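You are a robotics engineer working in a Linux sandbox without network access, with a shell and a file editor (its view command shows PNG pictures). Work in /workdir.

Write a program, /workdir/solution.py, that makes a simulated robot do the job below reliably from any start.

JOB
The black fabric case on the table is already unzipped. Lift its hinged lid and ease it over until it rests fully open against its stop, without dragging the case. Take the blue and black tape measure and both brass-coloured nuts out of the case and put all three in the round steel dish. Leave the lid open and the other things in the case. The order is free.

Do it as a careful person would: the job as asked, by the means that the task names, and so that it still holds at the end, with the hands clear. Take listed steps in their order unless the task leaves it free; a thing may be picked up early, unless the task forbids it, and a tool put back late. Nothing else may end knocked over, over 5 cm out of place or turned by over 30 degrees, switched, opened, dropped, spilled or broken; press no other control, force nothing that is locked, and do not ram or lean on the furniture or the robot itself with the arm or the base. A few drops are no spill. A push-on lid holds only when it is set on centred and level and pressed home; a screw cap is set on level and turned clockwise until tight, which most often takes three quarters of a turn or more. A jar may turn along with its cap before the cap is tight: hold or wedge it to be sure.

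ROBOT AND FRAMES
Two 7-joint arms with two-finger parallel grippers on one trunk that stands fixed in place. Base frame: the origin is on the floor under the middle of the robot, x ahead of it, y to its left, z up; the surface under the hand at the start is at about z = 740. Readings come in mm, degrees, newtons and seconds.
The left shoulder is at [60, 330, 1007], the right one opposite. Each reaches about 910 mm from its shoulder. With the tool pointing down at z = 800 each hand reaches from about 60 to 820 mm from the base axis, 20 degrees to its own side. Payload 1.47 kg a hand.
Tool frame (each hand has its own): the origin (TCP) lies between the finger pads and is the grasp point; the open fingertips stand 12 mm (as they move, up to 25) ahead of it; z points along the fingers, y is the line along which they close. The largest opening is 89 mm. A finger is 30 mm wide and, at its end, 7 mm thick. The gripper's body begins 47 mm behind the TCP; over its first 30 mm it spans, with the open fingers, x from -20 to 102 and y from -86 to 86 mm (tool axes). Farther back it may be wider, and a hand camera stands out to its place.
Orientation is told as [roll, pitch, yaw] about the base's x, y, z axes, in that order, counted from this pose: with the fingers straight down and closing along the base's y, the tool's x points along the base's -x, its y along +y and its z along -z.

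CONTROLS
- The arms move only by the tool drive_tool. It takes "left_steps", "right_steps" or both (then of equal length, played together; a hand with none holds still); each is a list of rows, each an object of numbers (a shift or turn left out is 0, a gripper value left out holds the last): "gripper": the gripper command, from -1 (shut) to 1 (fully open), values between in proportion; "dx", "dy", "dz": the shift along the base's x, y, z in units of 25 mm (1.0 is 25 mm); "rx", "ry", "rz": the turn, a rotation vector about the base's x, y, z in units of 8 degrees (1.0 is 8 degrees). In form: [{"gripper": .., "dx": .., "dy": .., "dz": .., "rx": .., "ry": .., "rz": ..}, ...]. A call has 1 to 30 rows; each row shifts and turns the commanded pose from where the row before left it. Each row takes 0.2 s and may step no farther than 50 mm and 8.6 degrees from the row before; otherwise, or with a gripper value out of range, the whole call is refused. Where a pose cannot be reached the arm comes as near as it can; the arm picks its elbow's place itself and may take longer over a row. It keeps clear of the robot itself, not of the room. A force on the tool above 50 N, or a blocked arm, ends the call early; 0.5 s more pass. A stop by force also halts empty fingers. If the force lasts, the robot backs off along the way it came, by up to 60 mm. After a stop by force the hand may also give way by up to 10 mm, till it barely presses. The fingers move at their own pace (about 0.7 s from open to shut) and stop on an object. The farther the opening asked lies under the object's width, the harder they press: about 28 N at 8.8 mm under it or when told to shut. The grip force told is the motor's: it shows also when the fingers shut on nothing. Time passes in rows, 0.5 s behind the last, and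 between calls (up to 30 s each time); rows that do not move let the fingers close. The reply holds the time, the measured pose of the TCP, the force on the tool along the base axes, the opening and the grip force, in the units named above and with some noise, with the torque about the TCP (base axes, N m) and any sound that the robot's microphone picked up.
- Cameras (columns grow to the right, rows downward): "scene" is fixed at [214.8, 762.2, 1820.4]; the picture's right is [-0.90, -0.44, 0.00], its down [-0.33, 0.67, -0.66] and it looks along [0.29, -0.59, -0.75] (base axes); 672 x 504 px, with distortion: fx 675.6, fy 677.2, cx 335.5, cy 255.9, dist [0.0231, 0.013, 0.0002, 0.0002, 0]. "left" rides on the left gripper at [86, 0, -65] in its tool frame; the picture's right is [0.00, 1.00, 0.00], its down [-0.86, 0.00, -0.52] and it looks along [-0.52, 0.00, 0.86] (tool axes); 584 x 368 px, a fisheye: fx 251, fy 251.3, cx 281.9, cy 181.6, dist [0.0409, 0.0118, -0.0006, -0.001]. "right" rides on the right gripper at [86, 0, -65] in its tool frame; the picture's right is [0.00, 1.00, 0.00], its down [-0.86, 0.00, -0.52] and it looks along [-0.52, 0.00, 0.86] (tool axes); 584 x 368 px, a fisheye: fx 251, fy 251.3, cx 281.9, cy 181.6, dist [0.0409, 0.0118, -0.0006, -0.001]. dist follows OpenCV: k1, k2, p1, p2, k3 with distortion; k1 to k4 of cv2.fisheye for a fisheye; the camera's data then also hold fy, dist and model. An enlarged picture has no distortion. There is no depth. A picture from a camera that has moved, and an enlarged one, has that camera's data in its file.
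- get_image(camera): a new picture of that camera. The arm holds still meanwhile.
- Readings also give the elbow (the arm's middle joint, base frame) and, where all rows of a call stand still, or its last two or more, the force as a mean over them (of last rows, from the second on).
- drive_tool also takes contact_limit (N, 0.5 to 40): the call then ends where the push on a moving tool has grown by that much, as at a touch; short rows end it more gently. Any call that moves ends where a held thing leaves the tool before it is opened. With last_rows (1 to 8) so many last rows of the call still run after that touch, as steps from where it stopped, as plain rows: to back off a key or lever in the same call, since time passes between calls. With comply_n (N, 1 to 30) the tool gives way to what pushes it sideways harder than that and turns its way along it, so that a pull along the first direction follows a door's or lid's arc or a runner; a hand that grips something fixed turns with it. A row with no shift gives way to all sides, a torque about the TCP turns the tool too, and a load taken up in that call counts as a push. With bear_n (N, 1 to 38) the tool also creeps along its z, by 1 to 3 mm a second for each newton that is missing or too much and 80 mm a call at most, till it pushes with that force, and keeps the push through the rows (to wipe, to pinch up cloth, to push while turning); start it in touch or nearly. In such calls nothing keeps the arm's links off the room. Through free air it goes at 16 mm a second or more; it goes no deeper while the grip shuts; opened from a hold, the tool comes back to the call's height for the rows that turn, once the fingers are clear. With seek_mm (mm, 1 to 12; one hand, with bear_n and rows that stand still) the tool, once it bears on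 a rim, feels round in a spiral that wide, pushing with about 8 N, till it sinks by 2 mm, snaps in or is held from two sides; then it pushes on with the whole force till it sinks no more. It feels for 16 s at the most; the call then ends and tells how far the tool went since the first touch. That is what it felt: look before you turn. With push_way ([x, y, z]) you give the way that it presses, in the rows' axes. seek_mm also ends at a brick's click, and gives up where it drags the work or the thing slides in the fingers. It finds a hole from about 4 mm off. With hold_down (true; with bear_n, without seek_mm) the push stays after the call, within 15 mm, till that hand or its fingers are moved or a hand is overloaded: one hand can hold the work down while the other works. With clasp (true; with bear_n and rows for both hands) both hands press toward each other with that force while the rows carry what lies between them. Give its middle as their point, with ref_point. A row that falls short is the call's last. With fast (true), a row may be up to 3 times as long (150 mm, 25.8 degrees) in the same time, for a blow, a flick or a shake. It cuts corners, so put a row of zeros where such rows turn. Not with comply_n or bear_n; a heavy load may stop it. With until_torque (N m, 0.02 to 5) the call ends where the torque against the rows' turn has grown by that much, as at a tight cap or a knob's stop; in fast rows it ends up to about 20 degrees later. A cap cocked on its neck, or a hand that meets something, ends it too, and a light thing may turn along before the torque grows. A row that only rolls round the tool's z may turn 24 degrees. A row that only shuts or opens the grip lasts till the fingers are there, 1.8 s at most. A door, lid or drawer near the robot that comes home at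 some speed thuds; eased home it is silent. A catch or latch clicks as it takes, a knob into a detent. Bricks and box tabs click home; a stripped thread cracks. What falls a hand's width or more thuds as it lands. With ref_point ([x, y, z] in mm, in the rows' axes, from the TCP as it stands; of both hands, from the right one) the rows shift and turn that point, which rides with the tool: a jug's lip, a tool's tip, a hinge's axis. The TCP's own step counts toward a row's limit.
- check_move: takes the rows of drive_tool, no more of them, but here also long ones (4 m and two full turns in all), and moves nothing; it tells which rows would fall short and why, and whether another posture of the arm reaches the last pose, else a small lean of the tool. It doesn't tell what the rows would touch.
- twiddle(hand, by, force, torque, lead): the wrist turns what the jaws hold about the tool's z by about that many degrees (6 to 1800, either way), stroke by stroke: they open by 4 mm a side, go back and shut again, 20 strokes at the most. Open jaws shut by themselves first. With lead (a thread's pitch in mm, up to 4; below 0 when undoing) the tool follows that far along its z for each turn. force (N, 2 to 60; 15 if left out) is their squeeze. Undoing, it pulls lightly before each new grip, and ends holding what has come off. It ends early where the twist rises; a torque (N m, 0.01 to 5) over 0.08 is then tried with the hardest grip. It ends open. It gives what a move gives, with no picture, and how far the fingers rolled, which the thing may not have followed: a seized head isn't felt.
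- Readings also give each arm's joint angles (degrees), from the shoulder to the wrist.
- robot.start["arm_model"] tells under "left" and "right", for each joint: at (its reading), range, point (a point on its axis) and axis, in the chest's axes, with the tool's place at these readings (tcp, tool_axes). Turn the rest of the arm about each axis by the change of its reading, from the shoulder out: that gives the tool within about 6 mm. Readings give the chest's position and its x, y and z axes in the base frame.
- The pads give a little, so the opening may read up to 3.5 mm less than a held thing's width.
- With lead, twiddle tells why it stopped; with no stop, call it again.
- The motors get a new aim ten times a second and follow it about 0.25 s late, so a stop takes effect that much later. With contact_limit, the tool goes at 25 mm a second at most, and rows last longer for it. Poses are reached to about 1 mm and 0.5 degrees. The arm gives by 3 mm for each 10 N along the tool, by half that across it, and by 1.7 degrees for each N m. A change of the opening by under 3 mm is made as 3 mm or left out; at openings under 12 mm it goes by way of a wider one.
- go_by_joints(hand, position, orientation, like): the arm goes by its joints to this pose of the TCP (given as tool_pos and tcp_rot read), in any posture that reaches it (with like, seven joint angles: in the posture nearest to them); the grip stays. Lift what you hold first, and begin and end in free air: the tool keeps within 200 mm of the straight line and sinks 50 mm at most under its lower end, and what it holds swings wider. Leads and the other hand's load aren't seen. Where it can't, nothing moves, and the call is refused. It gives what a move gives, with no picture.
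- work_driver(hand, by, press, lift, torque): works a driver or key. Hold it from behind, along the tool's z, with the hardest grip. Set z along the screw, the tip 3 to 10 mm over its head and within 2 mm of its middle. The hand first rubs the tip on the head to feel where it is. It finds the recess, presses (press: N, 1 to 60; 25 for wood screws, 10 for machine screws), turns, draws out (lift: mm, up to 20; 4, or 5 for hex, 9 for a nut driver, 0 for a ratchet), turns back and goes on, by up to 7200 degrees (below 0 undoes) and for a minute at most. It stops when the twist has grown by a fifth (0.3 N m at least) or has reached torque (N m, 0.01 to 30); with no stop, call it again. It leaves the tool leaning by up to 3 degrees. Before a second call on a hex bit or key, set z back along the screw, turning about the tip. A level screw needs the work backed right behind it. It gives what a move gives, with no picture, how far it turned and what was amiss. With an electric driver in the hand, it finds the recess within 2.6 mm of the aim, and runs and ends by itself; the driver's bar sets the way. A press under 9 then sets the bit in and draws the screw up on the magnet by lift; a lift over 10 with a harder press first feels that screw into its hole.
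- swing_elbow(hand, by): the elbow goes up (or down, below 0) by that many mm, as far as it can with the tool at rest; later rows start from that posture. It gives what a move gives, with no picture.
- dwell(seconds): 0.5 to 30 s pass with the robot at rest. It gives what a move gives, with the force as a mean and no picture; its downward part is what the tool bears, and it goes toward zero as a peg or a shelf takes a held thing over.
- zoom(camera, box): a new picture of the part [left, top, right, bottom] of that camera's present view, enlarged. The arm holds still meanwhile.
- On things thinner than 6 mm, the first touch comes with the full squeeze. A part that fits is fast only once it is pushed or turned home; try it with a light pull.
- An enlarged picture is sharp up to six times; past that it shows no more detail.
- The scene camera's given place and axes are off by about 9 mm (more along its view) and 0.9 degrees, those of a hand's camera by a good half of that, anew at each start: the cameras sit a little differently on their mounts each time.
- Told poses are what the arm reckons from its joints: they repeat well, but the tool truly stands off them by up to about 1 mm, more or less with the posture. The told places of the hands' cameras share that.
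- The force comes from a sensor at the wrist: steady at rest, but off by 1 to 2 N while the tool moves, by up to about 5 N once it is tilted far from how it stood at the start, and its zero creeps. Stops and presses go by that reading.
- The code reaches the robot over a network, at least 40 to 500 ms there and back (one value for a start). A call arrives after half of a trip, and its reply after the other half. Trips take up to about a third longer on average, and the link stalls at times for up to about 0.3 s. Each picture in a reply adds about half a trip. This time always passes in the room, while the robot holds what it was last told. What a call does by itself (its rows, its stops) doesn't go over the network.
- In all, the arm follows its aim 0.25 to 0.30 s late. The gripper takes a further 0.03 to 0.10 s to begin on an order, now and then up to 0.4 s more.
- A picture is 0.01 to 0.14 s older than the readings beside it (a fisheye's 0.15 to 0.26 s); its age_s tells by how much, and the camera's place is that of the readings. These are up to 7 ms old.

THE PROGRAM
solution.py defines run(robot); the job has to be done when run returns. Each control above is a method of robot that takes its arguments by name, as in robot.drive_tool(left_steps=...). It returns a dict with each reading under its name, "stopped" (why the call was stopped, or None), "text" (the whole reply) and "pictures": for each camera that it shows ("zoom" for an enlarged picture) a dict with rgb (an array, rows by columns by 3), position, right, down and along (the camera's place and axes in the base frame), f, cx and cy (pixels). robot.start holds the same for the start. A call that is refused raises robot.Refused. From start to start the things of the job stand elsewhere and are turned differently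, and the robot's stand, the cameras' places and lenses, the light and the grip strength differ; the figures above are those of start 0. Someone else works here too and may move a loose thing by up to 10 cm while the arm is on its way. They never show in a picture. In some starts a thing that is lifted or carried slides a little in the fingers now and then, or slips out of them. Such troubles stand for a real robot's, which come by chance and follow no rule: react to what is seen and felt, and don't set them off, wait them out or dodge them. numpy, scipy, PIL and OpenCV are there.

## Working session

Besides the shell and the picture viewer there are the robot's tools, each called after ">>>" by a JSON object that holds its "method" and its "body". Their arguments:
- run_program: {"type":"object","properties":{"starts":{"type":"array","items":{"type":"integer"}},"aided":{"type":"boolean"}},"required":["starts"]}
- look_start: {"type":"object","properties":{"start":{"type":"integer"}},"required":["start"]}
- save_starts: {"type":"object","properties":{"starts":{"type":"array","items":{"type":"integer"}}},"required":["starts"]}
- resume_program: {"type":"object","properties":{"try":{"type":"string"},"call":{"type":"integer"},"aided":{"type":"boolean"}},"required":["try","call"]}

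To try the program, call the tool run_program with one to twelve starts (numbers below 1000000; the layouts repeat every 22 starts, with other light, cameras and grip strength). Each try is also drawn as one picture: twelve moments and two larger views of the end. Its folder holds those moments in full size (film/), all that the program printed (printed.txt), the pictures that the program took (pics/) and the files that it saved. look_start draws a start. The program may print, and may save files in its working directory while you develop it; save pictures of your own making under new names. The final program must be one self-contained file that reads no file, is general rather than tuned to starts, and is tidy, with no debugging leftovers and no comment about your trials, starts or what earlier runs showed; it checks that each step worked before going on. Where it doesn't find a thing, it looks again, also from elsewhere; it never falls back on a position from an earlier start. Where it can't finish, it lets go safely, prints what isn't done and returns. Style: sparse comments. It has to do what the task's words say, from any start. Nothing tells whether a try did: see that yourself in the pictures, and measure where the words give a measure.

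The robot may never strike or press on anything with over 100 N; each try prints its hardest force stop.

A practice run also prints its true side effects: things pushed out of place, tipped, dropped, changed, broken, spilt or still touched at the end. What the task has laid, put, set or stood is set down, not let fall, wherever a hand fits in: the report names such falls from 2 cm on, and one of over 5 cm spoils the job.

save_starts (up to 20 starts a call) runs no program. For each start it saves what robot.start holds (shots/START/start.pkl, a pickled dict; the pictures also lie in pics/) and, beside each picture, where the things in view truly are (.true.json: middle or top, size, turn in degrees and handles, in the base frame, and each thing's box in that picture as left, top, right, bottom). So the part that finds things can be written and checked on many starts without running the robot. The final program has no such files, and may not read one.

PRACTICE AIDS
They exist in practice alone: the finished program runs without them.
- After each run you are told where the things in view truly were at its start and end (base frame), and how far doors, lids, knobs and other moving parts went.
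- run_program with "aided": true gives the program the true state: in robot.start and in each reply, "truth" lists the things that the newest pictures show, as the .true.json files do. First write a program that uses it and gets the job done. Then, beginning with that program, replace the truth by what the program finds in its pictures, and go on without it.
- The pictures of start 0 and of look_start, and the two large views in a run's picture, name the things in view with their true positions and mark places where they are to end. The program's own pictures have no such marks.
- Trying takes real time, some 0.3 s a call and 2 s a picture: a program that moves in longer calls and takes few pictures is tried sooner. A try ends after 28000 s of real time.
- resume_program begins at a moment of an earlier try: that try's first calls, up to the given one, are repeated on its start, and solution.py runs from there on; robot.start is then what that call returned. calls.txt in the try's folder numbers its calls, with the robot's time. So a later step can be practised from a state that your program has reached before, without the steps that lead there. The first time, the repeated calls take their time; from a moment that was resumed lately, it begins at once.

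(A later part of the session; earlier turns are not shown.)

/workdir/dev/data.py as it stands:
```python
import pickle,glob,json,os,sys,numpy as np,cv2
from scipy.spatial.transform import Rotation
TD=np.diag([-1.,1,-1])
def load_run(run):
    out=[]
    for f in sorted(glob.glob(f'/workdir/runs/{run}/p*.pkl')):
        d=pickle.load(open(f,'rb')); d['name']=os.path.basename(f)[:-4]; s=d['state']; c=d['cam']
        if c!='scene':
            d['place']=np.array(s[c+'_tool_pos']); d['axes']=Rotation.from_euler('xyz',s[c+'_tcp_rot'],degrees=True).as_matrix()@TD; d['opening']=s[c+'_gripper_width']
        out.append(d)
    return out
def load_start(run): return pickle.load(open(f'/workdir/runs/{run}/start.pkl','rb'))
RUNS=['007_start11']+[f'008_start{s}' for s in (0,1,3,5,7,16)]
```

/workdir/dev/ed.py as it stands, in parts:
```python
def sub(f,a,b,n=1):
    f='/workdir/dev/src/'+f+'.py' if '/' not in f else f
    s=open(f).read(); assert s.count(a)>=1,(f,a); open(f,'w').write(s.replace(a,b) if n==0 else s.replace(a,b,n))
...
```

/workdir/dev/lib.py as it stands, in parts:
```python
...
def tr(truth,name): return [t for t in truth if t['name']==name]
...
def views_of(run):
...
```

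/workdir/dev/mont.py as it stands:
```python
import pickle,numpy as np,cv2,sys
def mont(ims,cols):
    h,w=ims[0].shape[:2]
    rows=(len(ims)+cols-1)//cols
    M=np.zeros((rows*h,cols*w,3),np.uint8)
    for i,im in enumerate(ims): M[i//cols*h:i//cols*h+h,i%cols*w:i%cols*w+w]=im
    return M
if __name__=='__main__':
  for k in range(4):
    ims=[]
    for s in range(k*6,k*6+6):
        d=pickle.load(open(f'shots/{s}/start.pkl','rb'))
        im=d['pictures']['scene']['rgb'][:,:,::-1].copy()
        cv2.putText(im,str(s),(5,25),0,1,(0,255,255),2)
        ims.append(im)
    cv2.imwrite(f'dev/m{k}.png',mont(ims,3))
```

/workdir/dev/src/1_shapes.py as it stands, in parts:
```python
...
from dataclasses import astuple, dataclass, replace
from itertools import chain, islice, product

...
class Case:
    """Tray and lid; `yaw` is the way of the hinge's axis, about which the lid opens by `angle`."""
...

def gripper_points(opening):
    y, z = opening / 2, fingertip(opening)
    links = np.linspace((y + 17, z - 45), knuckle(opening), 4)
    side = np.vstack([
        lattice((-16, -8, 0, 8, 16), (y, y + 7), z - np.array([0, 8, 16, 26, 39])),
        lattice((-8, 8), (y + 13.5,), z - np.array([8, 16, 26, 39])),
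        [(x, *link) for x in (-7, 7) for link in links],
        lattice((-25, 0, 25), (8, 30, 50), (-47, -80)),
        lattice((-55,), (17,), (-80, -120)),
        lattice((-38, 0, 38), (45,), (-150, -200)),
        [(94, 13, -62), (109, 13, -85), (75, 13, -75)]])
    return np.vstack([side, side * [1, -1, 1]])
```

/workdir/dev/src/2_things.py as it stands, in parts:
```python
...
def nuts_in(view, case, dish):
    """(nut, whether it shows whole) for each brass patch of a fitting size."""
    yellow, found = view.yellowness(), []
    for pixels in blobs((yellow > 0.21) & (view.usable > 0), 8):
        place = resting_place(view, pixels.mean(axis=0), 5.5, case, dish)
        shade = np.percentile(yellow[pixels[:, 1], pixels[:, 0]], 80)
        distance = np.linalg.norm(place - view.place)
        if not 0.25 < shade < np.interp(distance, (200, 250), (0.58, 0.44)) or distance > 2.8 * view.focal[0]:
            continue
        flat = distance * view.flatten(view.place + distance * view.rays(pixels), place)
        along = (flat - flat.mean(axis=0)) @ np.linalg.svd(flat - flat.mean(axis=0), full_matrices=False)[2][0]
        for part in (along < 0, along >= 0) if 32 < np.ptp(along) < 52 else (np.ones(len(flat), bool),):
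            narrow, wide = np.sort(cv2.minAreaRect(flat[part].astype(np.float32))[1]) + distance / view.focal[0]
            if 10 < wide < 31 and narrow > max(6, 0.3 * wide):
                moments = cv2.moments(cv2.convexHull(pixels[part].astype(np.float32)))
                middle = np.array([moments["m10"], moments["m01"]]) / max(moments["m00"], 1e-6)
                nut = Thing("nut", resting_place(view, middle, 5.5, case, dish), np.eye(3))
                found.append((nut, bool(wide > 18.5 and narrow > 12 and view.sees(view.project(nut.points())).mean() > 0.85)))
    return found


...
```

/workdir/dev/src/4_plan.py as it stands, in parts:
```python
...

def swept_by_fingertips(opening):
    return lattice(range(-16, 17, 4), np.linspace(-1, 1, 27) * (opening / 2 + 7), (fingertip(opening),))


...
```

```bash
cd /workdir/dev; cat src/5_job.py; cat build.sh ed.py rec.py fault.py fault2.py lg.sh sl.sh
```

```text
# ---------------------------------------------------------------- the job

class Job:
    WANTED = {"tape": 1, "nut": 2}
    WIDTHS = {"tape": (27, 80), "nut": (8, 23)}
    HEAVIEST = {"tape": 4.0, "nut": 1.2}
    CONVINCING = 0.6

    def __init__(self, robot):
        self.robot = robot
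        self.hands = [Hand(robot, side) for side in ("left", "right")]
        self.hand = None
        self.case = self.dish = None
        self.lid_open = False
        self.placed = []
        self.failures = []
        self.slides = 0
        self.last_seen = WORK_AREA

    # ------------------------------------------------------------ going and looking

    @property
    def safe_height(self):
        return TABLE + (140 if self.lid_open else 260)

    def go(self, hand, place, axes, opening=FULL_OPENING):
        for other in self.hands:
            if other is not hand and not other.parked:
                other.park(self.safe_height)
        self.hand = hand
        hand.travel(place, axes, self.safe_height, opening=None if hand.load else opening)

    def looks(self, target, distance, slanted=True, hands=None):
        """Yields a view of the target from above, then views from all sides."""
        hands = [hand for hand in self.hands if hand.load] or hands
        hands = hands or sorted(self.hands, key=lambda hand: apart(hand.shoulder, target) + 250 * hand.parked)
        for slant, side in [(0, 0)] + slanted * [(28, side) for side in (90, 270, 180, 0)]:
            for hand in hands:
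                pose = view_pose(hand, target, distance, slant, hand.outward(target) + side)
                if not pose:
                    continue
                try:
                    self.go(hand, *pose)
                except Trouble as trouble:
                    print(trouble)
                    continue
                yield hand.look()
                hands = [hand]
                break

    def look_at(self, target, distance, hands=None):
        for view in self.looks(target, distance, hands=hands):
            return view
        raise Trouble("no hand can look there")

    def hands_for(self, place):
        """The hands in the order of their fitness to carry something from there to the dish."""
        return sorted(self.hands, key=lambda hand: apart([place, self.dish.origin], hand.shoulder).max())

    def scene(self):
        picture = self.robot.get_image(camera="scene")["pictures"]["scene"]
        return View(picture, tint=View(picture).cast())

    def table_looks(self, near):
        """Yields views that together cover the table within reach, the nearest first."""
        for target in sorted(lattice((400, 700), (-450, -150, 150, 450), (TABLE,)), key=lambda p: apart(p, near)):
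            yield from self.looks(target, 380, slanted=False)

    def first_views(self):
        pictures = self.robot.start["pictures"]
        return [View(pictures["scene"])] + [hand.camera.view(pictures[hand.side], hand.place, hand.axes, hand.opening)
                                            for hand in self.hands]

    # ------------------------------------------------------------ the case and the dish

    def find_case(self, views):
        elsewhere = self.table_looks(WORK_AREA)
        for _ in range(4):
            rough = search_case(views).found
            for close in islice(self.looks(rough.origin, 400), 3):
                views = views + [close]
                fit = track_case(close, search_case(views).found)
                if fit.support > self.CONVINCING:
                    self.case = fit.found
                    return
            views = [self.scene(), *islice(elsewhere, 2)]
        raise Trouble("the case was not found")

    def case_stands_still(self, view):
        """Corrects the case's place by the view; false if it is not about where it was."""
        fit = track_case(view, self.case)
        if fit.support < self.CONVINCING:
            return False
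        before, self.case = self.case, replace(fit.found, angle=Case.STOP) if self.lid_open else fit.found
        return apart(before.origin, self.case.origin) < 10

    def check_lid(self):
        view = self.look_at(self.case.hinge, 380, self.hands_for(self.case.origin))
        fit = track_case(view, self.case, range(20, 171, 30))
        if fit.support > self.CONVINCING:
            self.case = fit.found
        else:
            self.lid_open = False
            self.find_case([view, self.scene()])
        self.lid_open = self.case.angle > Case.STOP - 6

    def track_dish(self, view, radius=130):
        """Corrects the places of the dish and of what lies in it; false if the view does not show it."""
        for dish, score in search_dish(view, self.dish.origin, radius):
            fit = fit_dish(view, dish)
            if score > 0.45 and fit.support > 0.5:
                self.placed = [replace(t, centre=t.centre + fit.found.origin - self.dish.origin) for t in self.placed]
                self.dish = fit.found
                return True
        return False

    def find_dish(self, views):
        elsewhere = self.table_looks(WORK_AREA)
        while views:
            guesses = [guess for view in views for guess in search_dish(view, WORK_AREA, 650) if guess[1] > 0.35]
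            for self.dish, _ in sorted(guesses, key=lambda guess: -guess[1])[:3]:
                if any(self.track_dish(view, 70) for view in islice(self.looks(self.dish.origin, 330), 2)):
                    return
            views = list(islice(elsewhere, 2))
        raise Trouble("the dish was not found")

    # ------------------------------------------------------------ the lid

    def open_lid(self):
        for _ in range(4):
            try:
                self.swing_lid()
            except Trouble as trouble:
                print(trouble)
            self.check_lid()
            if self.lid_open:
                return
        raise Trouble("the lid did not open")

    def swing_lid(self):
        hand = plan_lid(self.hands, self.case, self.dish)[0]
        self.case_stands_still(self.look_at(self.case.origin, 400, [hand]))
        hand, end, tilt = plan_lid([hand], self.case, self.dish)
        self.go(hand, *lid_path(self.case, end, tilt)[0][0])
        if not self.case_stands_still(hand.look()):
            raise Trouble("the case is not where it was")
        entry, _ = lid_path(self.case, end, tilt)
        hand.travel(*entry[0][:2], self.safe_height)
        if hand.follow(entry, contact_limit=6) or not self.case_stands_still(hand.look()):
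            hand.move(entry[0][:2], step=8)
            raise Trouble("the fingers did not get around the lid")
        _, arc = lid_path(self.case, end, tilt)
        if hand.follow(arc, contact_limit=8):
            along = self.case.axes[:, 0]
            hand.shift(45 * unit(np.cross(along, np.cross(hand.place - self.case.hinge, along))), step=3)
        hand.shift(110 * UP)
        hand.park(self.safe_height)

    # ------------------------------------------------------------ finding the things

    def things_in(self, view, kind, wanted):
        """The things of a kind that the view shows at places that are wanted(place), the clearest first."""
        if kind == "nut":
            nuts = sorted(nuts_in(view, self.case, self.dish), key=lambda seen: not seen[1])
            return [nut for nut, _ in nuts if wanted(nut.centre)]
        fits = (TapeFinder([view]).search(place, floor_height(place, self.case, self.dish))
                for place in blue_places(view, self.case, self.dish) if wanted(place))
        return [tape for tape, match in islice(fits, 3) if match > self.CONVINCING]

    def in_dish(self, place):
        return apart(place, self.dish.origin) < Dish.RIM_RADIUS

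    def count(self, kind):
        return sum(thing.kind == kind for thing in self.placed)

    def missing(self):
        return [kind for kind, number in self.WANTED.items() if self.count(kind) < number]

    def take_stock(self, expected):
        """Looks into the dish, from more sides while it shows less than expected."""
        self.placed = []
        for view in self.looks(self.dish.origin, 270):
            if not self.track_dish(view):
                self.find_dish([view, self.scene()])
                view = self.look_at(self.dish.origin, 270)
            for kind, number in expected.items():
                for thing in self.things_in(view, kind, self.in_dish) if self.count(kind) < number else ():
                    known = any(t.kind == kind and apart(t.centre, thing.centre) < 18 for t in self.placed)
                    if self.count(kind) < number and self.dish.holds(thing) and not known:
                        self.placed.append(thing)
            if len(self.placed) == sum(expected.values()):
                return

    def find_in_case(self):
        """The tape measure or else a nut in the case, with a close view of it; what keeps failing comes last."""
        view = self.look_at(self.case.origin, 270, self.hands_for(self.case.origin))
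        if not self.case_stands_still(view):
            self.check_lid()
            view = self.look_at(self.case.origin, 270)
        things = [thing for kind in self.WANTED for thing in self.things_in(view, kind, lambda p: self.case.outside(p) < 0)]
        return things and (min(things, key=lambda thing: len(self.failed_grasps(thing)) // 2), view)

    def find_elsewhere(self, kind):
        """A thing of this kind anywhere outside the dish, with a close view of it."""
        refuted = []

        def worth_a_look(place):
            return (not self.in_dish(place) and all(apart(place, other) > 30 for other in refuted)
                    and min(apart(place, hand.shoulder) for hand in self.hands) < 850)

        for far in chain([self.scene()], self.table_looks(self.last_seen), self.looks(self.case.origin, 270)):
            if kind == "nut":
                places = [nut.centre for nut in self.things_in(far, kind, worth_a_look)]
            else:
                places = blue_places(far, self.case, self.dish)
            for place in filter(worth_a_look, places):
                for close in islice(self.looks(at_height(place, TABLE), 260), 2):
                    for thing in self.things_in(close, kind, lambda p: apart(p, place) < 70 and not self.in_dish(p)):
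                        return thing, close
                refuted.append(place)
        return None

    # ------------------------------------------------------------ moving the things

    def recognise(self, view, thing, within):
        """The thing as the view shows it, if it has stayed in its place."""
        if thing.kind == "tape":
            seen = [tape for tape, match in [TapeFinder([view]).track(thing)] if match > self.CONVINCING]
        else:
            seen = [nut for nut, _ in nuts_in(view, self.case, self.dish)]
        seen = min(seen, key=lambda other: apart(other.centre, thing.centre), default=None)
        if not seen or apart(seen.centre, thing.centre) > within:
            raise Trouble(f"the {thing.kind} is not where it was")
        return seen

    def aim(self, thing, grasp, within):
        """Looks again and moves the grasp along with the thing's corrected place."""
        seen = self.recognise(grasp.hand.look(), thing, within)
        turn = spin(wrap(azimuth(seen.axes[:, 2]) - azimuth(thing.axes[:, 2])) * UP * thing.on_edge)
        centre = at_height(seen.centre, thing.centre[2])
        grasp.place, grasp.axes = centre + turn @ (grasp.place - thing.centre), turn @ grasp.axes
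        return replace(seen, centre=centre)

    def approach(self, thing, grasp):
        """Brings the fingers close over the thing; returns it as it was last seen."""
        self.go(grasp.hand, grasp.place + HOVER * UP, grasp.axes, grasp.opening)
        thing = self.aim(thing, grasp, 14)
        if grasp.hand.move((grasp.place + (25 if thing.kind == "nut" else 50) * UP, grasp.axes), step=12):
            raise Trouble("the fingers met something")
        return self.aim(thing, grasp, 7)

    def get_around(self, thing, grasp):
        hand = grasp.hand
        if thing.kind == "nut":
            touch = hand.lower(grasp.place, grasp.axes)
            if touch is None or touch > 4:
                raise Trouble("the fingers did not get down beside the nut")
            hand.shift(2.5 * UP, step=2)
        elif hand.move((grasp.place, grasp.axes), step=4, contact_limit=4):
            if hand.place[2] > grasp.place[2] + 8:
                raise Trouble("the fingers did not get down beside the tape")
            hand.shift(4 * UP, step=2)
        self.recognise(hand.look(), thing, 9)

    def lift(self, thing, grasp, tare):
        """Shuts the fingers and lifts a little; lets go again if the width or the weight is not the thing's."""
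        hand, (least, most) = grasp.hand, self.WIDTHS[thing.kind]
        hand.grip(0)
        if least < hand.opening < most:
            hand.take(thing)
            hand.shift(15 * UP, step=5)
            hand.rest()
            if hand.burden - tare < self.HEAVIEST[thing.kind]:
                return
            hand.move(hand.taken_at, step=3)
            hand.load = None
        hand.grip(grasp.opening)
        raise Trouble(f"the fingers did not close on the {thing.kind} alone")

    @contextmanager
    def attempt(self, thing, grasp):
        """Notes a failure and takes the fingers back up after it."""
        try:
            yield
        except Trouble:
            self.failures.append((thing, grasp))
            grasp.hand.rise_to(grasp.place[2] + HOVER)
            raise

    def pick_up(self, thing, grasp):
        with self.attempt(thing, grasp):
            thing = self.approach(thing, grasp)
            tare = grasp.hand.burden
            self.get_around(thing, grasp)
            self.lift(thing, grasp, tare)

    def slide_free(self, nut, obstacles, clutter):
        """Slides a nut under the shut fingertips to where there is room to grasp it."""
        hands = self.hands_for(nut.centre)
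        shift = plan_slide(nut, obstacles, clutter, hands[0].shoulder)
        press = first_of(plan_press(hand, nut, obstacles, shift) for hand in hands)
        if not press:
            raise Trouble("no hand reaches the nut")
        with self.attempt(nut, press):
            self.approach(nut, press)
            press.hand.grip(0)
            if press.hand.lower(press.place, press.axes) is None:
                raise Trouble("the fingertips missed the nut")
            press.hand.shift(shift, step=3, bear_n=3, push_way=(-UP).tolist())
            press.hand.shift(40 * UP, step=12)

    def carry(self, hand, place, axes):
        gate, over = plan_carry(hand, place, axes, [self.dish] + self.placed)
        hand.travel(gate, axes, gate[2], step=22)
        hand.travel(over, axes, over[2], step=18)

    def set_down(self, hand):
        for attempt in range(5):
            more_to_come = len(self.placed) + 1 < sum(self.WANTED.values())
            place, axes = plan_set_down(hand, self.dish, self.placed, more_to_come)
            self.carry(hand, place, axes)
            fit, height = fit_dish(hand.look(), self.dish), hand.place[2]
            if fit.support > 0.5 and apart(fit.found.origin, self.dish.origin) < 9:
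                place = place + fit.found.origin - self.dish.origin
                hand.move((at_height(place, height), axes), step=5)
                touch = hand.lower(place, axes)
                if touch is not None and touch < hand.load.half[2] + 2.5 + 3 * attempt:
                    hand.let_go()
                    return
                hand.move((at_height(place, height), axes), step=12)
            self.take_stock({kind: self.count(kind) for kind in self.WANTED})
        raise Trouble(f"the {hand.load.kind} found no room in the dish")

    def put_back(self, hand):
        place, axes = hand.taken_at
        hand.travel(place + 30 * UP, axes, self.safe_height + 20, step=22)
        hand.lower(place, axes)
        hand.let_go()

    def move_to_dish(self, thing, grasp):
        try:
            self.pick_up(thing, grasp)
            try:
                self.set_down(grasp.hand)
            finally:
                if grasp.hand.load:
                    self.put_back(grasp.hand)
        except Slip as slip:
            print(slip)
            self.last_seen = grasp.hand.place
            self.robot.dwell(seconds=3)
            if apart(self.last_seen, self.dish.origin) > 2 * Dish.RIM_RADIUS:
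                return
        self.take_stock({kind: min(self.count(kind) + (kind == thing.kind), number) for kind, number in self.WANTED.items()})

    def failed_grasps(self, thing):
        return [grasp for old, grasp in self.failures if old.kind == thing.kind and apart(old.centre, thing.centre) < 20]

    def from_two_sides(self, tape, view):
        """The tape measure as the view and a slanted one show it, which also tells whether it lies propped up."""
        for other in islice(self.looks(at_height(tape.centre, TABLE), 270), 1, 3):
            seen, match = TapeFinder([view, other]).search(tape.centre, floor_height(tape.centre, self.case, self.dish))
            if match > self.CONVINCING:
                return seen
        return tape

    def work_on(self, thing, view):
        """Moves the thing to the dish, or, if it is a nut that is hemmed in, onto free floor."""
        self.last_seen, failed = thing.centre, self.failed_grasps(thing)
        if failed and thing.kind == "tape":
            thing = self.from_two_sides(thing, view)
        others = [other for kind in self.WANTED for other in self.things_in(
            view, kind, lambda p: 15 + 30 * (kind == thing.kind == "tape") < apart(p, thing.centre) < 200)]
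        obstacles, clutter = [self.case, self.dish] + others, clutter_around(view, thing)
        grasp = first_of(plan_grasp(hand, thing, obstacles, clutter, failed) for hand in self.hands_for(thing.centre))
        hemmed_in = not grasp or self.slides < 3 and (grasp.clutter > 0.035 or len(failed) > 1)
        if thing.kind == "nut" and hemmed_in:
            self.slides += 1
            self.slide_free(thing, obstacles, clutter)
        elif grasp:
            self.slides = 0
            self.move_to_dish(thing, grasp)
        else:
            raise Trouble("no hand reaches the tape")

    def fill_dish(self):
        for _ in range(16):
            found = self.find_in_case() or first_of(map(self.find_elsewhere, self.missing()))
            if not found:
                return
            try:
                self.work_on(*found)
            except Trouble as trouble:
                print(trouble)

    # ------------------------------------------------------------ the whole

    def work(self):
        views = self.first_views()
        self.find_dish(views)
        self.find_case(views)
        self.lid_open = self.case.angle > Case.STOP - 6
        for _ in range(2):
            if not self.lid_open:
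                self.open_lid()
            self.fill_dish()
            self.check_lid()
            self.take_stock(self.WANTED)
            if self.lid_open and not self.missing():
                return

    def withdraw(self):
        for hand in self.hands:
            if hand.load:
                hand.lower(hand.place - (hand.load_at(hand.place, hand.axes).bottom - TABLE) * UP, hand.axes)
                hand.let_go()
            if not hand.parked:
                hand.park(self.safe_height)

    def report(self):
        undone = [] if self.lid_open else ["the lid is not open"]
        undone += [f"{number - self.count(kind)} x {kind} not in the dish"
                   for kind, number in self.WANTED.items() if self.count(kind) < number]
        print("Not done: " + "; ".join(undone) if undone else "Done: the lid is open and all three things are in the dish.")


def run(robot):
    job = Job(robot)
    for stage in (job.work, job.withdraw):
        try:
            stage()
        except (Trouble, robot.Refused) as trouble:
            print(trouble)
    job.report()
#!/bin/bash
cd /workdir/dev
python3 - "$@" <<'P'
import sys
parts=[open(f'src/{n}.py').read().strip('\n') for n in ('1_shapes','2_camera','2_find','2_things','3_hand','4_plan','5_job')]
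s='\n\n\n'.join(parts)+'\n'
for extra in sys.argv[1:]: s+=open(extra).read()
open('../solution.py','w').write(s); compile(s,'solution.py','exec'); print(len(s.split('\n')),'lines')
P
def sub(f,a,b,n=1):
    f='/workdir/dev/src/'+f+'.py' if '/' not in f else f
    s=open(f).read(); assert s.count(a)>=1,(f,a); open(f,'w').write(s.replace(a,b) if n==0 else s.replace(a,b,n))
def between(f,a,b,new):
    f='/workdir/dev/src/'+f+'.py'; s=open(f).read(); i=s.index(a); j=s.index(b,i+1) if b else len(s); open(f,'w').write(s[:i]+new+s[j:])


import pickle, sys, traceback, time
class Rec:
    def __init__(s, robot):
        s._r=robot; s.start=robot.start; s.Refused=robot.Refused; s.last={}; s.n=0; s.known=[]; s.log=open('log.txt','w',buffering=1)
        s.last={'left':robot.start,'right':robot.start}
        pickle.dump(robot.start,open('start.pkl','wb'))
    def tag(s):
        names=[f.name for f in traceback.extract_stack() if hasattr(Job,f.name) and f.name not in('work','looks','go','fill_dish','move_to_dish','work_on','attempt','__init__')]
        return '-'.join(names[-2:])
    def note(s,r,h):
        s.last[h]=r
        print(f"[{s.tag()}] t{r['t']} {h} {r[h+'_tool_pos']} {r[h+'_tcp_rot']} F{r[h+'_contact_force']} w{r[h+'_gripper_width']} q{[r[h+'_joint angles'][i] for i in (3,5,6)]}", *[l.replace('the force on the tool changed by as much as was asked; the commanded pose now lies on the row\'s line, as far along as the tool got','TOUCH') for l in r['text'].split('\n') if not l.startswith(('t:','left','right','chest'))],file=s.log)
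        return r
    def drive_tool(s,**k):
        h='left' if 'left_steps' in k else 'right'; r=s._r.drive_tool(**k)
        if k[h+'_steps']==[{}] and not r['stopped']: s.last[h]=r; return r
        return s.note(r,h)
    def go_by_joints(s,**k): return s.note(s._r.go_by_joints(**k),k['hand'])
    def dwell(s,**k): return s._r.dwell(**k)
    def get_image(s,camera):
        r=s._r.get_image(camera=camera); truth=r.get('truth') or []; s.n+=1; tag=s.tag()
        print('  PIC',s.n,camera,tag,file=s.log)
        for t in truth:
            if t['name'] in ('axle nut','tape measure','parts dish','zip case','kit hex key','spoke key','magnet disc'):
                key=(t['name'],*t['centre'])
                if not any(k[0]==key[0] and np.linalg.norm(np.subtract(k[1:],key[1:]))<2.5 for k in s.known):
                    s.known.append(key); print('    TRUTH',t['name'],t['centre'],t['yaw'],t['tilt'],t['foot_top_z'],file=s.log)
        state=s.last.get(camera,s.start)
        pickle.dump(dict(pic=r['pictures'][camera],cam=camera,tag=tag,truth=truth,state={k:v for k,v in state.items() if k not in('pictures','truth')}),open(f'p{s.n:02d}_{tag}.pkl','wb'))
        return r
def _brief(v):
    if isinstance(v,Thing): return f"{v.kind}{v.centre.round(1).tolist()}"+(f" n{azimuth(v.axes[:,2]):.0f} z{v.axes[2].round(2).tolist()}" if v.kind=='tape' else '')
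    if isinstance(v,Grasp): return f"Grasp({v.place.round(1).tolist()} swing{np.round(swing_and_heading(v.axes)[0]).tolist()} head{swing_and_heading(v.axes)[1]:.0f} o{v.opening} c{v.cost:.1f} {v.clutter:.3f})"
    if isinstance(v,Fit): return f"Fit({np.round(astuple(v.found),1).tolist()} s{v.support:.2f})"
    if isinstance(v,(Case,Dish)): return str(np.round(astuple(v),1).tolist())
    if isinstance(v,(list,tuple)): return '['+', '.join(map(_brief,v))+']'
    if isinstance(v,np.ndarray): return str(v.round(1).tolist()) if v.size<4 else '..'
    if isinstance(v,(float,np.floating)): return f'{v:.2f}'
    return str(v) if isinstance(v,(bool,int,str,type(None),np.bool_)) else type(v).__name__
_run=run
def run(robot):
    rec=Rec(robot); g=globals(); _print=print
    def traced(f,name,extra=None):
        def w(*a,**k):
            t=time.process_time(); r=f(*a,**k); _print('    ',name,_brief(r),_brief(extra(a[0])) if extra else '',f'{time.process_time()-t:.1f}s',file=rec.log); return r
        return w
    for n in ('search_case','track_case','search_dish','fit_dish','plan_grasp','plan_slide','plan_press','plan_set_down','plan_carry','nuts_in'): g[n]=traced(g[n],n)
    TapeFinder.refine=traced(TapeFinder.refine,'tape'); Hand.lower=traced(Hand.lower,'lower')
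    Job.take_stock=traced(Job.take_stock,'stock',lambda j:j.placed)
    def both(*a,**k):
        _print(*a,**k)
        if not k: _print('SAY',*a,file=rec.log)
    g['print']=both
    _run(rec)


_run2=run
def run(robot):
    seed=int(abs(robot.start['left_tool_pos'][0]*10+robot.start['right_tool_pos'][2]*10))
    rng=np.random.default_rng(seed); todo={'tape':1,'nut':2}
    carry=Job.carry
    def faulty(self,hand,place,axes):
        kind=hand.load.kind
        if todo[kind]>0:
            todo[kind]-=1
            gate,over=plan_carry(hand,place,axes,[self.dish]+self.placed); s=rng.uniform(0.25,0.95) if kind=='nut' else rng.uniform(0.15,0.62)
            print('FAULT',kind,round(s,2))
            hand.move((at_height(hand.place,gate[2]+(15 if s>.7 else 0)),hand.axes),step=22)
            start=hand.place; goal=at_height(place,start[2]); n=int(np.linalg.norm(goal-start)*s/22)+1; d=(goal-start)*s/n/25
            rows=[dict(dx=float(d[0]),dy=float(d[1]),rx=float(rng.normal(0,.25)) if kind=='tape' else 0.) for _ in range(n)]
            if kind=='tape' and rng.random()<.7:
                w=hand.axes[:,0]*rng.choice([-1,1])
                for r in rows[-4:]: r.update(rx=float(w[0]*.9),ry=float(w[1]*.9),rz=float(w[2]*.9))
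            rows[-2 if n>1 else -1]['gripper']=1.0
            hand.drive(rows); hand.grip(0)
        carry(self,hand,place,axes)
    Job.carry=faulty
    _run2(robot)


_run3=run
def run(robot):
    seed=int(abs(robot.start['left_tool_pos'][0]*10+robot.start['right_tool_pos'][2]*10))
    rng=np.random.default_rng(seed); todo=list(rng.permutation(['wall','key','disc','hex','corner','on','keywall']))[:4]
    set_down=Job.set_down
    def faulty(self,hand):
        if hand.load.kind=='nut' and todo:
            what=todo.pop(); c=self.case
            def L(x,y): return c.origin+c.axes@spin(-12*UP)@np.array([x-768,y-138,0.])
            def C(x,y): return c.origin+c.axes@[x,y,0.]
            p={'wall':lambda:C(rng.uniform(-100,30),rng.choice([-69,69])),'key':lambda:L(835,111)+30*level(rng.uniform(100,290)),
               'disc':lambda:L(840,187)+40*level(rng.uniform(150,260)),'hex':lambda:L(681,124)+14*level(20+rng.choice([0,180]))+rng.uniform(-25,25)*level(110),
               'corner':lambda:C(-117,rng.choice([-66,66])),'on':lambda:[L(828,108),L(825,180)][rng.integers(2)],'keywall':lambda:C(rng.uniform(33,45),-63)}[what]()
            print('FAULT',what,p.round())
            goal=at_height(p,TABLE+Case.RIM+11 if what in('wall','corner','keywall') else TABLE+22)
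            for lean in range(0,50,3):
                heading=swing_and_heading(hand.axes)[1]; axes=spin(lean*level(hand.outward(p)-90))@hand.axes
                place=goal-axes@hand.load.centre
                if hand.reaches(place,axes) and hand.reaches(place+50*UP,axes): break
            hand.travel(place,axes,TABLE+95,step=15)
            hand.load=None; hand.grip(28); hand.shift(60*UP)
            raise Slip('nut')
        set_down(self,hand)
    Job.set_down=faulty
    _run3(robot)
#!/bin/bash
# lg.sh run from to
grep -v "TRUTH \(kit\|spoke\|magnet\|zip\)" /workdir/runs/$1/log.txt | sed 's/  */ /g; s/ [0-9.]*s$//; s/; the commanded pose.*//; s/\(search_dish \[\[[^]]*\], [0-9.]*\]\).*/\1/' | cut -c1-170 | awk -v a="$2" -v b="$3" '/^ PIC /{n=$2} n>=a && n<=b'
#!/bin/bash
./lg.sh $1 ${2:-16} 300 | grep "TRUTH axle\|SAY\|^.slide_free\] \|plan_slide\|plan_press\|plan_grasp\|lower\|pick_up-lift" | grep -v "TOUCH" | sed 's/ q\[.*//; s/\] \[[^]]*\] F/] F/' | cut -c1-120
```

```bash
cd /workdir/dev; ls ../runs | tail -30; ./sl.sh 014_start3 16 | head -80
```

```text
008_start16
008_start3
008_start5
008_start7
009_start0
009_start7
010_start10
010_start12
010_start13
010_start14
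010_start15
010_start2
010_start4
010_start6
010_start8
010_start9
011_start10
011_start17
011_start18
011_start19
011_start20
011_start21
012_start23
012_start33
013_start19
013_start20
013_start3
014_start19
014_start20
014_start3
[pick_up-lift] t142.2 left [765.2, 99.1, 770.8] F[-0.3, -0.7, 0.1] w19.2
[pick_up-lift] t143.5 left [764.9, 99.1, 785.9] F[-0.5, -0.5, -0.1] w19.2
SAY FAULT on [831. 109. 740.]
SAY the nut slipped out of the fingers
 TRUTH axle nut [829.0, 111.0, 757.0] -76.0 0 [752.0, 763.0]
 plan_grasp Grasp([829.2, 113.2, 773.4] swing[-23.0, -22.0, 0.0] head-46 o44 c25.9 0.253)
 plan_slide [-39.0, 22.5, 0.0]
 plan_press Grasp([833.7, 109.2, 783.0] swing[-8.0, -27.0, 0.0] head-16 o44.0 c7.0 0.000)
[slide_free] t170.0 left [831.1, 110.8, 807.2] F[-0.3, -0.9, 0.9] w0.0
 lower 6.28
[slide_free] t176.2 left [790.2, 132.0, 783.5] F[-0.2, -0.9, 0.7] w0.0
[slide_free] t177.7 left [789.9, 132.5, 823.9] F[-0.3, -0.8, 0.6] w0.0
 TRUTH axle nut [734.0, 198.0, 748.0] 29.0 180 [743.0, 754.0]
 plan_grasp Grasp([758.9, 173.9, 770.5] swing[-5.0, -6.0, 0.0] head-43 o44 c5.9 0.002)
 lower -2.34
[pick_up-lift] t198.8 left [758.2, 173.5, 770.0] F[-0.4, -1.0, 0.1] w19.2
[pick_up-lift] t200.1 left [758.0, 172.5, 785.1] F[-0.1, -0.8, 0.2] w19.2
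SAY FAULT hex [705. 109. 740.]
SAY the nut slipped out of the fingers
 TRUTH axle nut [704.0, 111.0, 748.0] -95.0 0 [743.0, 754.0]
 plan_grasp Grasp([734.3, 189.4, 769.4] swing[0.0, -0.0, 0.0] head-71 o36 c15.5 0.055)
 plan_slide [31.8, -31.8, 0.0]
 plan_press Grasp([746.7, 196.6, 780.3] swing[-2.0, -8.0, 0.0] head-11 o44.0 c2.0 0.000)
[slide_free] t227.2 left [745.1, 196.4, 805.3] F[-0.2, -0.8, 0.4] w0.0
[slide_free] t229.2 left [745.0, 195.7, 783.2] F[-0.5, -0.7, 0.3] w0.0
 lower -1.25
[slide_free] t235.6 left [776.7, 163.6, 779.8] F[-0.8, -0.5, 2.1] w0.0
[slide_free] t237.2 left [776.9, 163.7, 818.6] F[-0.4, -0.6, 0.4] w0.0
 TRUTH axle nut [759.0, 175.0, 748.0] 26.0 180 [743.0, 754.0]
 plan_grasp Grasp([763.1, 174.3, 770.5] swing[-2.0, -8.0, 0.0] head-12 o44 c5.5 0.006)
 lower -2.34
[pick_up-lift] t255.5 left [760.6, 174.3, 770.4] F[-0.2, -1.0, 0.2] w21.7
[pick_up-lift] t256.9 left [760.1, 174.3, 785.3] F[-0.6, -0.9, 0.2] w21.7
SAY FAULT keywall [822. 85. 740.]
SAY the nut slipped out of the fingers
 TRUTH axle nut [824.0, 85.0, 748.0] 37.0 180 [743.0, 754.0]
 plan_grasp None
 plan_grasp None
 plan_slide [-39.0, 22.5, 0.0]
 plan_press Grasp([828.8, 82.3, 783.0] swing[-1.0, -28.0, 0.0] head-3 o44.0 c8.6 0.000)
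[slide_free] t282.1 left [827.2, 85.0, 808.1] F[-0.6, -1.3, 1.2] w0.0
[slide_free] t284.1 left [825.4, 84.3, 785.2] F[-0.6, -1.2, 1.3] w0.0
 lower -3.12
[slide_free] t291.0 left [786.7, 106.3, 779.8] F[-0.3, -0.9, 1.9] w0.0
[slide_free] t292.5 left [786.9, 106.8, 820.3] F[-0.6, -1.0, 1.0] w0.0
 TRUTH axle nut [736.0, 52.0, 753.0] 6.0 90 [743.0, 762.0]
 plan_grasp None
 plan_grasp None
 plan_slide [11.6, 43.5, 0.0]
 plan_press Grasp([739.0, 64.6, 782.4] swing[9.0, -15.0, 0.0] head52 o44.0 c27.4 0.000)
[slide_free] t335.4 left [738.3, 66.6, 807.0] F[-0.5, -0.7, 1.1] w0.0
 lower 6.29
[slide_free] t341.5 left [749.6, 109.5, 780.1] F[-0.1, -0.7, 1.0] w0.0
[slide_free] t343.0 left [749.9, 108.9, 819.8] F[-0.1, -0.8, 1.2] w0.0
 plan_grasp None
 plan_grasp None
 plan_slide [11.6, 43.5, 0.0]
 plan_press Grasp([738.7, 63.9, 782.4] swing[9.0, -15.0, 0.0] head52 o44.0 c27.8 0.000)
[slide_free] t386.1 left [739.1, 66.3, 807.3] F[-0.2, -0.4, 0.9] w0.0
 lower 6.39
[slide_free] t392.2 left [749.8, 109.7, 780.5] F[-0.4, -0.6, 0.9] w0.0
[slide_free] t393.7 left [750.1, 109.2, 821.1] F[-0.2, -0.6, 0.8] w0.0
 plan_grasp None
 plan_grasp None
 plan_slide [11.6, 43.5, 0.0]
 plan_press Grasp([738.7, 64.1, 782.4] swing[9.0, -15.0, 0.0] head52 o44.0 c27.6 0.000)
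[slide_free] t437.3 left [738.1, 66.0, 807.5] F[-0.4, -0.6, 0.8] w0.0
 lower 6.09
[slide_free] t443.4 left [748.9, 109.0, 779.0] F[-0.1, -0.8, 1.1] w0.0
[slide_free] t445.0 left [748.7, 109.1, 820.3] F[-0.5, -0.8, 0.9] w0.0
 plan_grasp None
 plan_grasp None
 plan_slide [11.6, 43.5, 0.0]
 plan_press Grasp([738.0, 63.8, 782.4] swing[9.0, -15.0, 0.0] head52 o44.0 c27.9 0.000)
[slide_free] t488.4 left [737.8, 65.8, 807.1] F[-0.3, -1.2, 1.2] w0.0
 lower 6.39
[slide_free] t494.6 left [749.4, 108.2, 781.7] F[-0.3, -1.0, 1.3] w0.0
[slide_free] t496.1 left [749.3, 107.7, 821.4] F[-0.3, -1.0, 1.1] w0.0
 TRUTH axle nut [734.0, 50.0, 753.0] 5.0 95 [742.0, 763.0]
 plan_grasp None
```

```bash
cd /workdir/dev; cat lib.py view.py; cat t_two.py; ls ../runs/014_start19 | head -80
```

```text
import glob
from data import *
from mont import mont
for f in sorted(glob.glob('/workdir/dev/src/[12]*.py')): exec(compile(open(f).read(),f,'exec'))
def tr(truth,name): return [t for t in truth if t['name']==name]
def true_case(truth):
    l=tr(truth,'case lid')
    if not l: return None
    l=l[0]; yaw=azimuth(l['axis']); c=np.array(l['pivot'])+93*level(yaw+90)
    return Case(c[0],c[1],yaw,l['now'])
def true_dish(truth):
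    d=tr(truth,'parts dish')
    return Dish(*d[0]['centre'][:2]) if d else None
def bgr(view,g=.7): return (255*(np.clip(view.rgb[:,:,::-1],0,255)/255.)**g).astype(np.uint8)
def draw(view,bodies,s=2,col=(0,255,0),im=None):
    if im is None: im=cv2.resize(bgr(view),None,fx=s,fy=s,interpolation=cv2.INTER_CUBIC)
    w,n=view.outline(bodies); px=(view.project(w@np.vstack(bodies))+.5)*s-.5
    for p,q in zip(px,n):
        cv2.circle(im,tuple(np.round(p).astype(int).tolist()),1,col,-1)
    return im
def views_of(run):
    st=load_start(run); cams={c:HandCamera() for c in('left','right')}
    for c in cams:
        cams[c].view(st['pictures'][c],np.array(st[c+'_tool_pos']),Rotation.from_euler('xyz',st[c+'_tcp_rot'],degrees=True).as_matrix()@TD,st[c+'_gripper_width'])
    P=load_run(run)
    for p in P:
        c=p['cam']
        if c=='scene': p['view']=View(p['pic']); continue
        p['view']=cams[c].view(p['pic'],p['place'],p['axes'],p['opening']); p['mount']=cams[c].mount
    return P
def start_views(st):
    cams={c:HandCamera() for c in('left','right')}
    V={c:cams[c].view(st['pictures'][c],np.array(st[c+'_tool_pos']),Rotation.from_euler('xyz',st[c+'_tcp_rot'],degrees=True).as_matrix()@TD,st[c+'_gripper_width']) for c in cams}
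    V['scene']=View(st['pictures']['scene']); return V,cams
def shot(n):
    st=pickle.load(open(f'/workdir/shots/{n}/start.pkl','rb')); T=[]
    for f in sorted(glob.glob(f'/workdir/shots/{n}/pics/*.true.json')):
        j=json.load(open(f)); T+=j if isinstance(j,list) else j['things']
    return st,T
def gt_views(run):
    import pickle
    M=pickle.load(open('/workdir/dev/mounts2.pkl','rb')); P=load_run(run)
    for p in P:
        v=p['view']=View(p['pic'],M[run,p['cam']]); v.usable&=1-v.paint([p['place']+b@p['axes'].T for b in gripper_bodies(p['opening'])],3)
    return P
def tape_err(f,t):
    n=level(t['yaw']-90); return (f.centre-t['centre']).round(1), round(float(np.degrees(np.arccos(min(1,abs(f.axes[:,2]@n))))),1), np.round(f.axes[2],1)
import pickle,sys,numpy as np,cv2
sys.path.insert(0,'/workdir/dev')
from mont import mont
import argparse
ap=argparse.ArgumentParser(); ap.add_argument('f',nargs='+'); ap.add_argument('-c',type=int,default=2); ap.add_argument('-s',type=float,default=1.5); ap.add_argument('-g',type=float,default=0.7); ap.add_argument('-o',default='/workdir/dev/v.png')
a=ap.parse_args()
ims=[]
for f in a.f:
    if f.endswith('.pkl'): im=pickle.load(open(f,'rb'))['pic']['rgb'][:,:,::-1]
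    else: im=cv2.imread(f)
    im=(255*(im/255.)**a.g).astype(np.uint8)
    im=cv2.resize(im,None,fx=a.s,fy=a.s,interpolation=cv2.INTER_CUBIC if a.s>1 else cv2.INTER_AREA)
    cv2.putText(im,f.split('/')[-1][:-4],(5,20),0,.6,(0,255,255),2); ims.append(im)
h=max(i.shape[0] for i in ims); w=max(i.shape[1] for i in ims)
ims=[cv2.copyMakeBorder(i,0,h-i.shape[0],0,w-i.shape[1],cv2.BORDER_CONSTANT) for i in ims]
cv2.imwrite(a.o,mont(ims,a.c))
from lib import *
import sys
def err(f,t): return (f.centre-t['centre']).round(1).tolist(), 'foot/top',np.round([f.bottom,f.points()[:,2].max()]).tolist(), t['foot_top_z'], 'tilt',round(float(np.degrees(np.arccos(f.axes[2,1])))),t['tilt']
for run,pairs in (('011_start18',[(11,12),(13,14),(17,18)]),('011_start10',[(11,12)]),('011_start21',[(11,12)]),('011_start20',[(11,12),(7,8)]),('011_start17',[(11,12)])):
    P={int(p['name'].split('/')[-1][1:].split('_')[0]) if 'name' in p else i+1:p for i,p in enumerate(views_of(run))}
    for a,b in pairs:
        A,B=P[a],P[b]; t=tr(A['truth'],'tape measure')[0]; case=true_case(A['truth'])
        near=blue_places(A['view'],case,None)[0]; fl=floor_height(near,case,None)
        f,m=TapeFinder([A['view']]).search(near,fl); print(run,a,A['tag'],B['tag'],'\n  one',err(f,t),round(m,2))
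        f,m=TapeFinder([A['view'],B['view']]).search(near,fl); print('  two',err(f,t),round(m,2))
calls.txt
film
film.png
log.txt
p01_find_dish.pkl
p02_find_case.pkl
p03_swing_lid-look_at.pkl
p04_open_lid-swing_lid.pkl
p05_open_lid-swing_lid.pkl
p06_check_lid-look_at.pkl
p07_find_in_case-look_at.pkl
p08_approach-aim.pkl
p09_approach-aim.pkl
p10_pick_up-get_around.pkl
p11_set_down.pkl
p12_take_stock.pkl
p13_find_in_case-look_at.pkl
p14_approach-aim.pkl
p15_approach-aim.pkl
p16_pick_up-get_around.pkl
p17_find_in_case-look_at.pkl
p18_approach-aim.pkl
p19_approach-aim.pkl
p20_find_in_case-look_at.pkl
p21_approach-aim.pkl
p22_find_in_case-look_at.pkl
p23_approach-aim.pkl
p24_approach-aim.pkl
p25_pick_up-get_around.pkl
p26_find_in_case-look_at.pkl
p27_approach-aim.pkl
p28_approach-aim.pkl
p29_pick_up-get_around.pkl
p30_find_in_case-look_at.pkl
p31_approach-aim.pkl
p32_approach-aim.pkl
p33_find_in_case-look_at.pkl
p34_approach-aim.pkl
p35_approach-aim.pkl
p36_pick_up-get_around.pkl
p37_find_in_case-look_at.pkl
p38_approach-aim.pkl
p39_approach-aim.pkl
p40_find_in_case-look_at.pkl
p41_approach-aim.pkl
p42_approach-aim.pkl
p43_pick_up-get_around.pkl
p44_find_in_case-look_at.pkl
p45_approach-aim.pkl
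p46_approach-aim.pkl
p47_find_in_case-look_at.pkl
p48_approach-aim.pkl
p49_approach-aim.pkl
p50_pick_up-get_around.pkl
p51_set_down.pkl
p52_take_stock.pkl
p53_find_in_case-look_at.pkl
p54_approach-aim.pkl
p55_approach-aim.pkl
p56_find_in_case-look_at.pkl
p57_approach-aim.pkl
p58_approach-aim.pkl
p59_pick_up-get_around.pkl
p60_set_down.pkl
p61_take_stock.pkl
p62_find_in_case-look_at.pkl
p63_check_lid-look_at.pkl
p64_take_stock.pkl
pics
printed.txt
solution.py
start.pkl
```

```bash
cd /workdir/dev; ./lg.sh 014_start19 20 26 | grep -v "^\[" ; python3 view.py ../runs/014_start19/p2[0135]_*.pkl -c 2 -s 1.3
```

```text
 PIC 20 left find_in_case-look_at
 TRUTH axle nut [762.0, 146.0, 748.0] 19.0 180 [743.0, 754.0]
 track_case Fit([768.1, 140.1, 12.3, 169.3] s0.75)
 nuts_in [[nut[762.5, 145.6, 748.5], True], [nut[755.3, 175.2, 748.5], True]]
 nuts_in [[nut[762.5, 145.6, 748.5], True], [nut[755.3, 175.2, 748.5], True]]
 plan_grasp Grasp([763.4, 144.1, 771.4] swing[-10.0, -6.0, 0.0] head-60 o44 c6.9 0.000)
 PIC 21 left approach-aim
 nuts_in []
SAY the nut is not where it was
 PIC 22 left find_in_case-look_at
 track_case Fit([767.8, 139.7, 12.3, 169.2] s0.76)
 nuts_in [[nut[762.4, 145.4, 748.5], True], [nut[755.2, 174.6, 748.5], True]]
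 nuts_in [[nut[762.4, 145.4, 748.5], True], [nut[755.2, 174.6, 748.5], True]]
 plan_grasp Grasp([762.4, 150.6, 773.4] swing[-32.0, -0.0, 0.0] head-90 o44 c14.7 0.000)
 PIC 23 left approach-aim
 nuts_in [[nut[761.3, 146.3, 748.5], True], [nut[754.1, 174.8, 748.5], True], [nut[950.4, 221.1, 745.5], False]]
 PIC 24 left approach-aim
 nuts_in [[nut[761.7, 146.9, 748.5], True], [nut[754.5, 174.9, 748.5], True], [nut[958.3, 223.7, 745.5], False]]
 lower -1.64
 PIC 25 left pick_up-get_around
 nuts_in []
SAY the nut is not where it was
 PIC 26 left find_in_case-look_at
 track_case Fit([768.0, 139.9, 12.3, 169.2] s0.77)
 nuts_in [[nut[762.3, 145.5, 748.5], True], [nut[755.2, 175.0, 748.5], True]]
 nuts_in [[nut[762.3, 145.5, 748.5], True], [nut[755.2, 175.0, 748.5], True]]
 plan_grasp Grasp([748.4, 180.0, 771.3] swing[-8.0, -2.0, 0.0] head107 o36 c15.9 0.000)
```

View /workdir/dev/v.png

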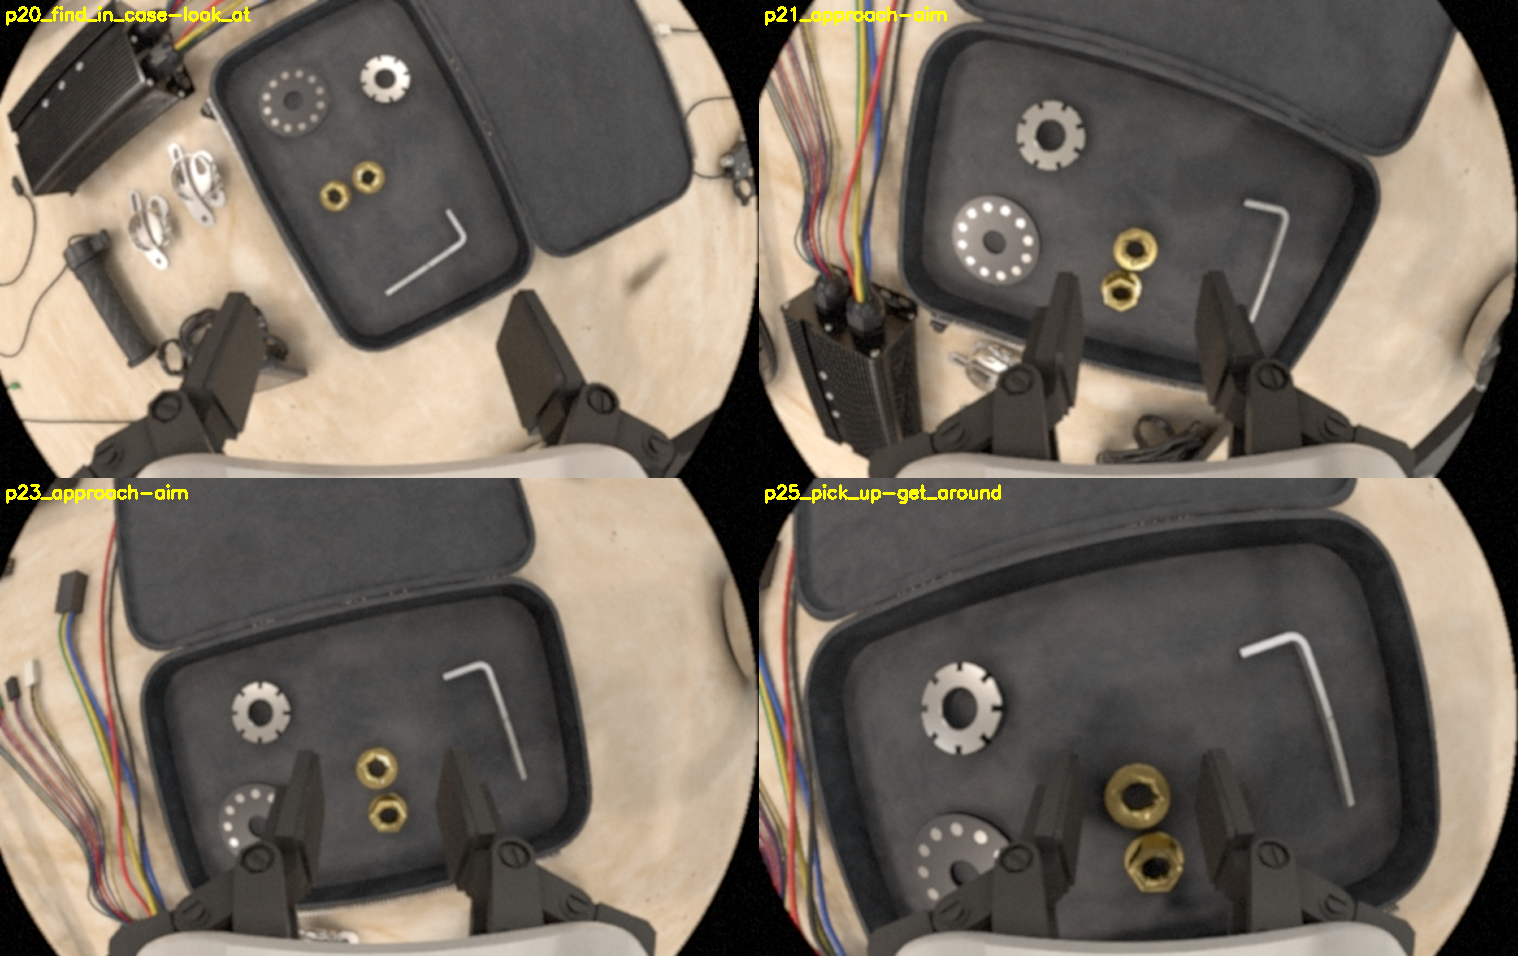

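```bash
cd /workdir/dev; cp -r src src_v2; python3 - <<'P'
from ed import *
sub('2_things','''        for part in (along < 0, along >= 0) if 32 < np.ptp(along) < 52 else (np.ones(len(flat), bool),):
''','''        first_of_pair = along < (along.min() + along.max()) / 2
        for part in (first_of_pair, ~first_of_pair) if 32 < np.ptp(along) < 60 else (np.ones(len(flat), bool),):
''')
sub('1_shapes','from itertools import','from functools import cache\nfrom itertools import')
sub('1_shapes','def gripper_points(opening):','@cache\ndef gripper_points(opening):')
sub('4_plan','def swept_by_fingertips(opening):','@cache\ndef swept_by_fingertips(opening):')
P
python3 --version
cat > t_split.py <<'P'
from lib import *
P=views_of('014_start19')
for i in (19,20,22,23,24,25):
    p=P[i]; print(i+1,p['tag'],[(n.centre.round(1).tolist(),w) for n,w in nuts_in(p['view'],Case(768,138,12,170),None)],[t['centre'] for t in tr(p['truth'],'axle nut')])
P
python3 t_split.py
```

```text
Python 3.13.15
20 find_in_case-look_at [([762.5, 145.6, 748.5], True), ([755.3, 175.2, 748.5], True)] [[754.0, 176.0, 748.0], [762.0, 146.0, 748.0]]
21 approach-aim [([760.9, 146.7, 748.5], True), ([755.2, 174.1, 748.5], True)] [[754.0, 176.0, 748.0], [762.0, 146.0, 748.0]]
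23 approach-aim [([761.3, 146.3, 748.5], True), ([754.1, 174.8, 748.5], True), ([950.5, 220.0, 745.5], False)] [[754.0, 176.0, 748.0], [762.0, 146.0, 748.0]]
24 approach-aim [([761.7, 146.9, 748.5], True), ([754.5, 174.9, 748.5], True)] [[754.0, 176.0, 748.0], [762.0, 146.0, 748.0]]
25 pick_up-get_around [([762.0, 147.3, 748.5], True), ([754.8, 174.7, 748.5], True)] [[754.0, 176.0, 748.0], [762.0, 146.0, 748.0]]
26 find_in_case-look_at [([762.3, 145.5, 748.5], True), ([755.2, 175.0, 748.5], True)] [[754.0, 176.0, 748.0], [762.0, 146.0, 748.0]]
```

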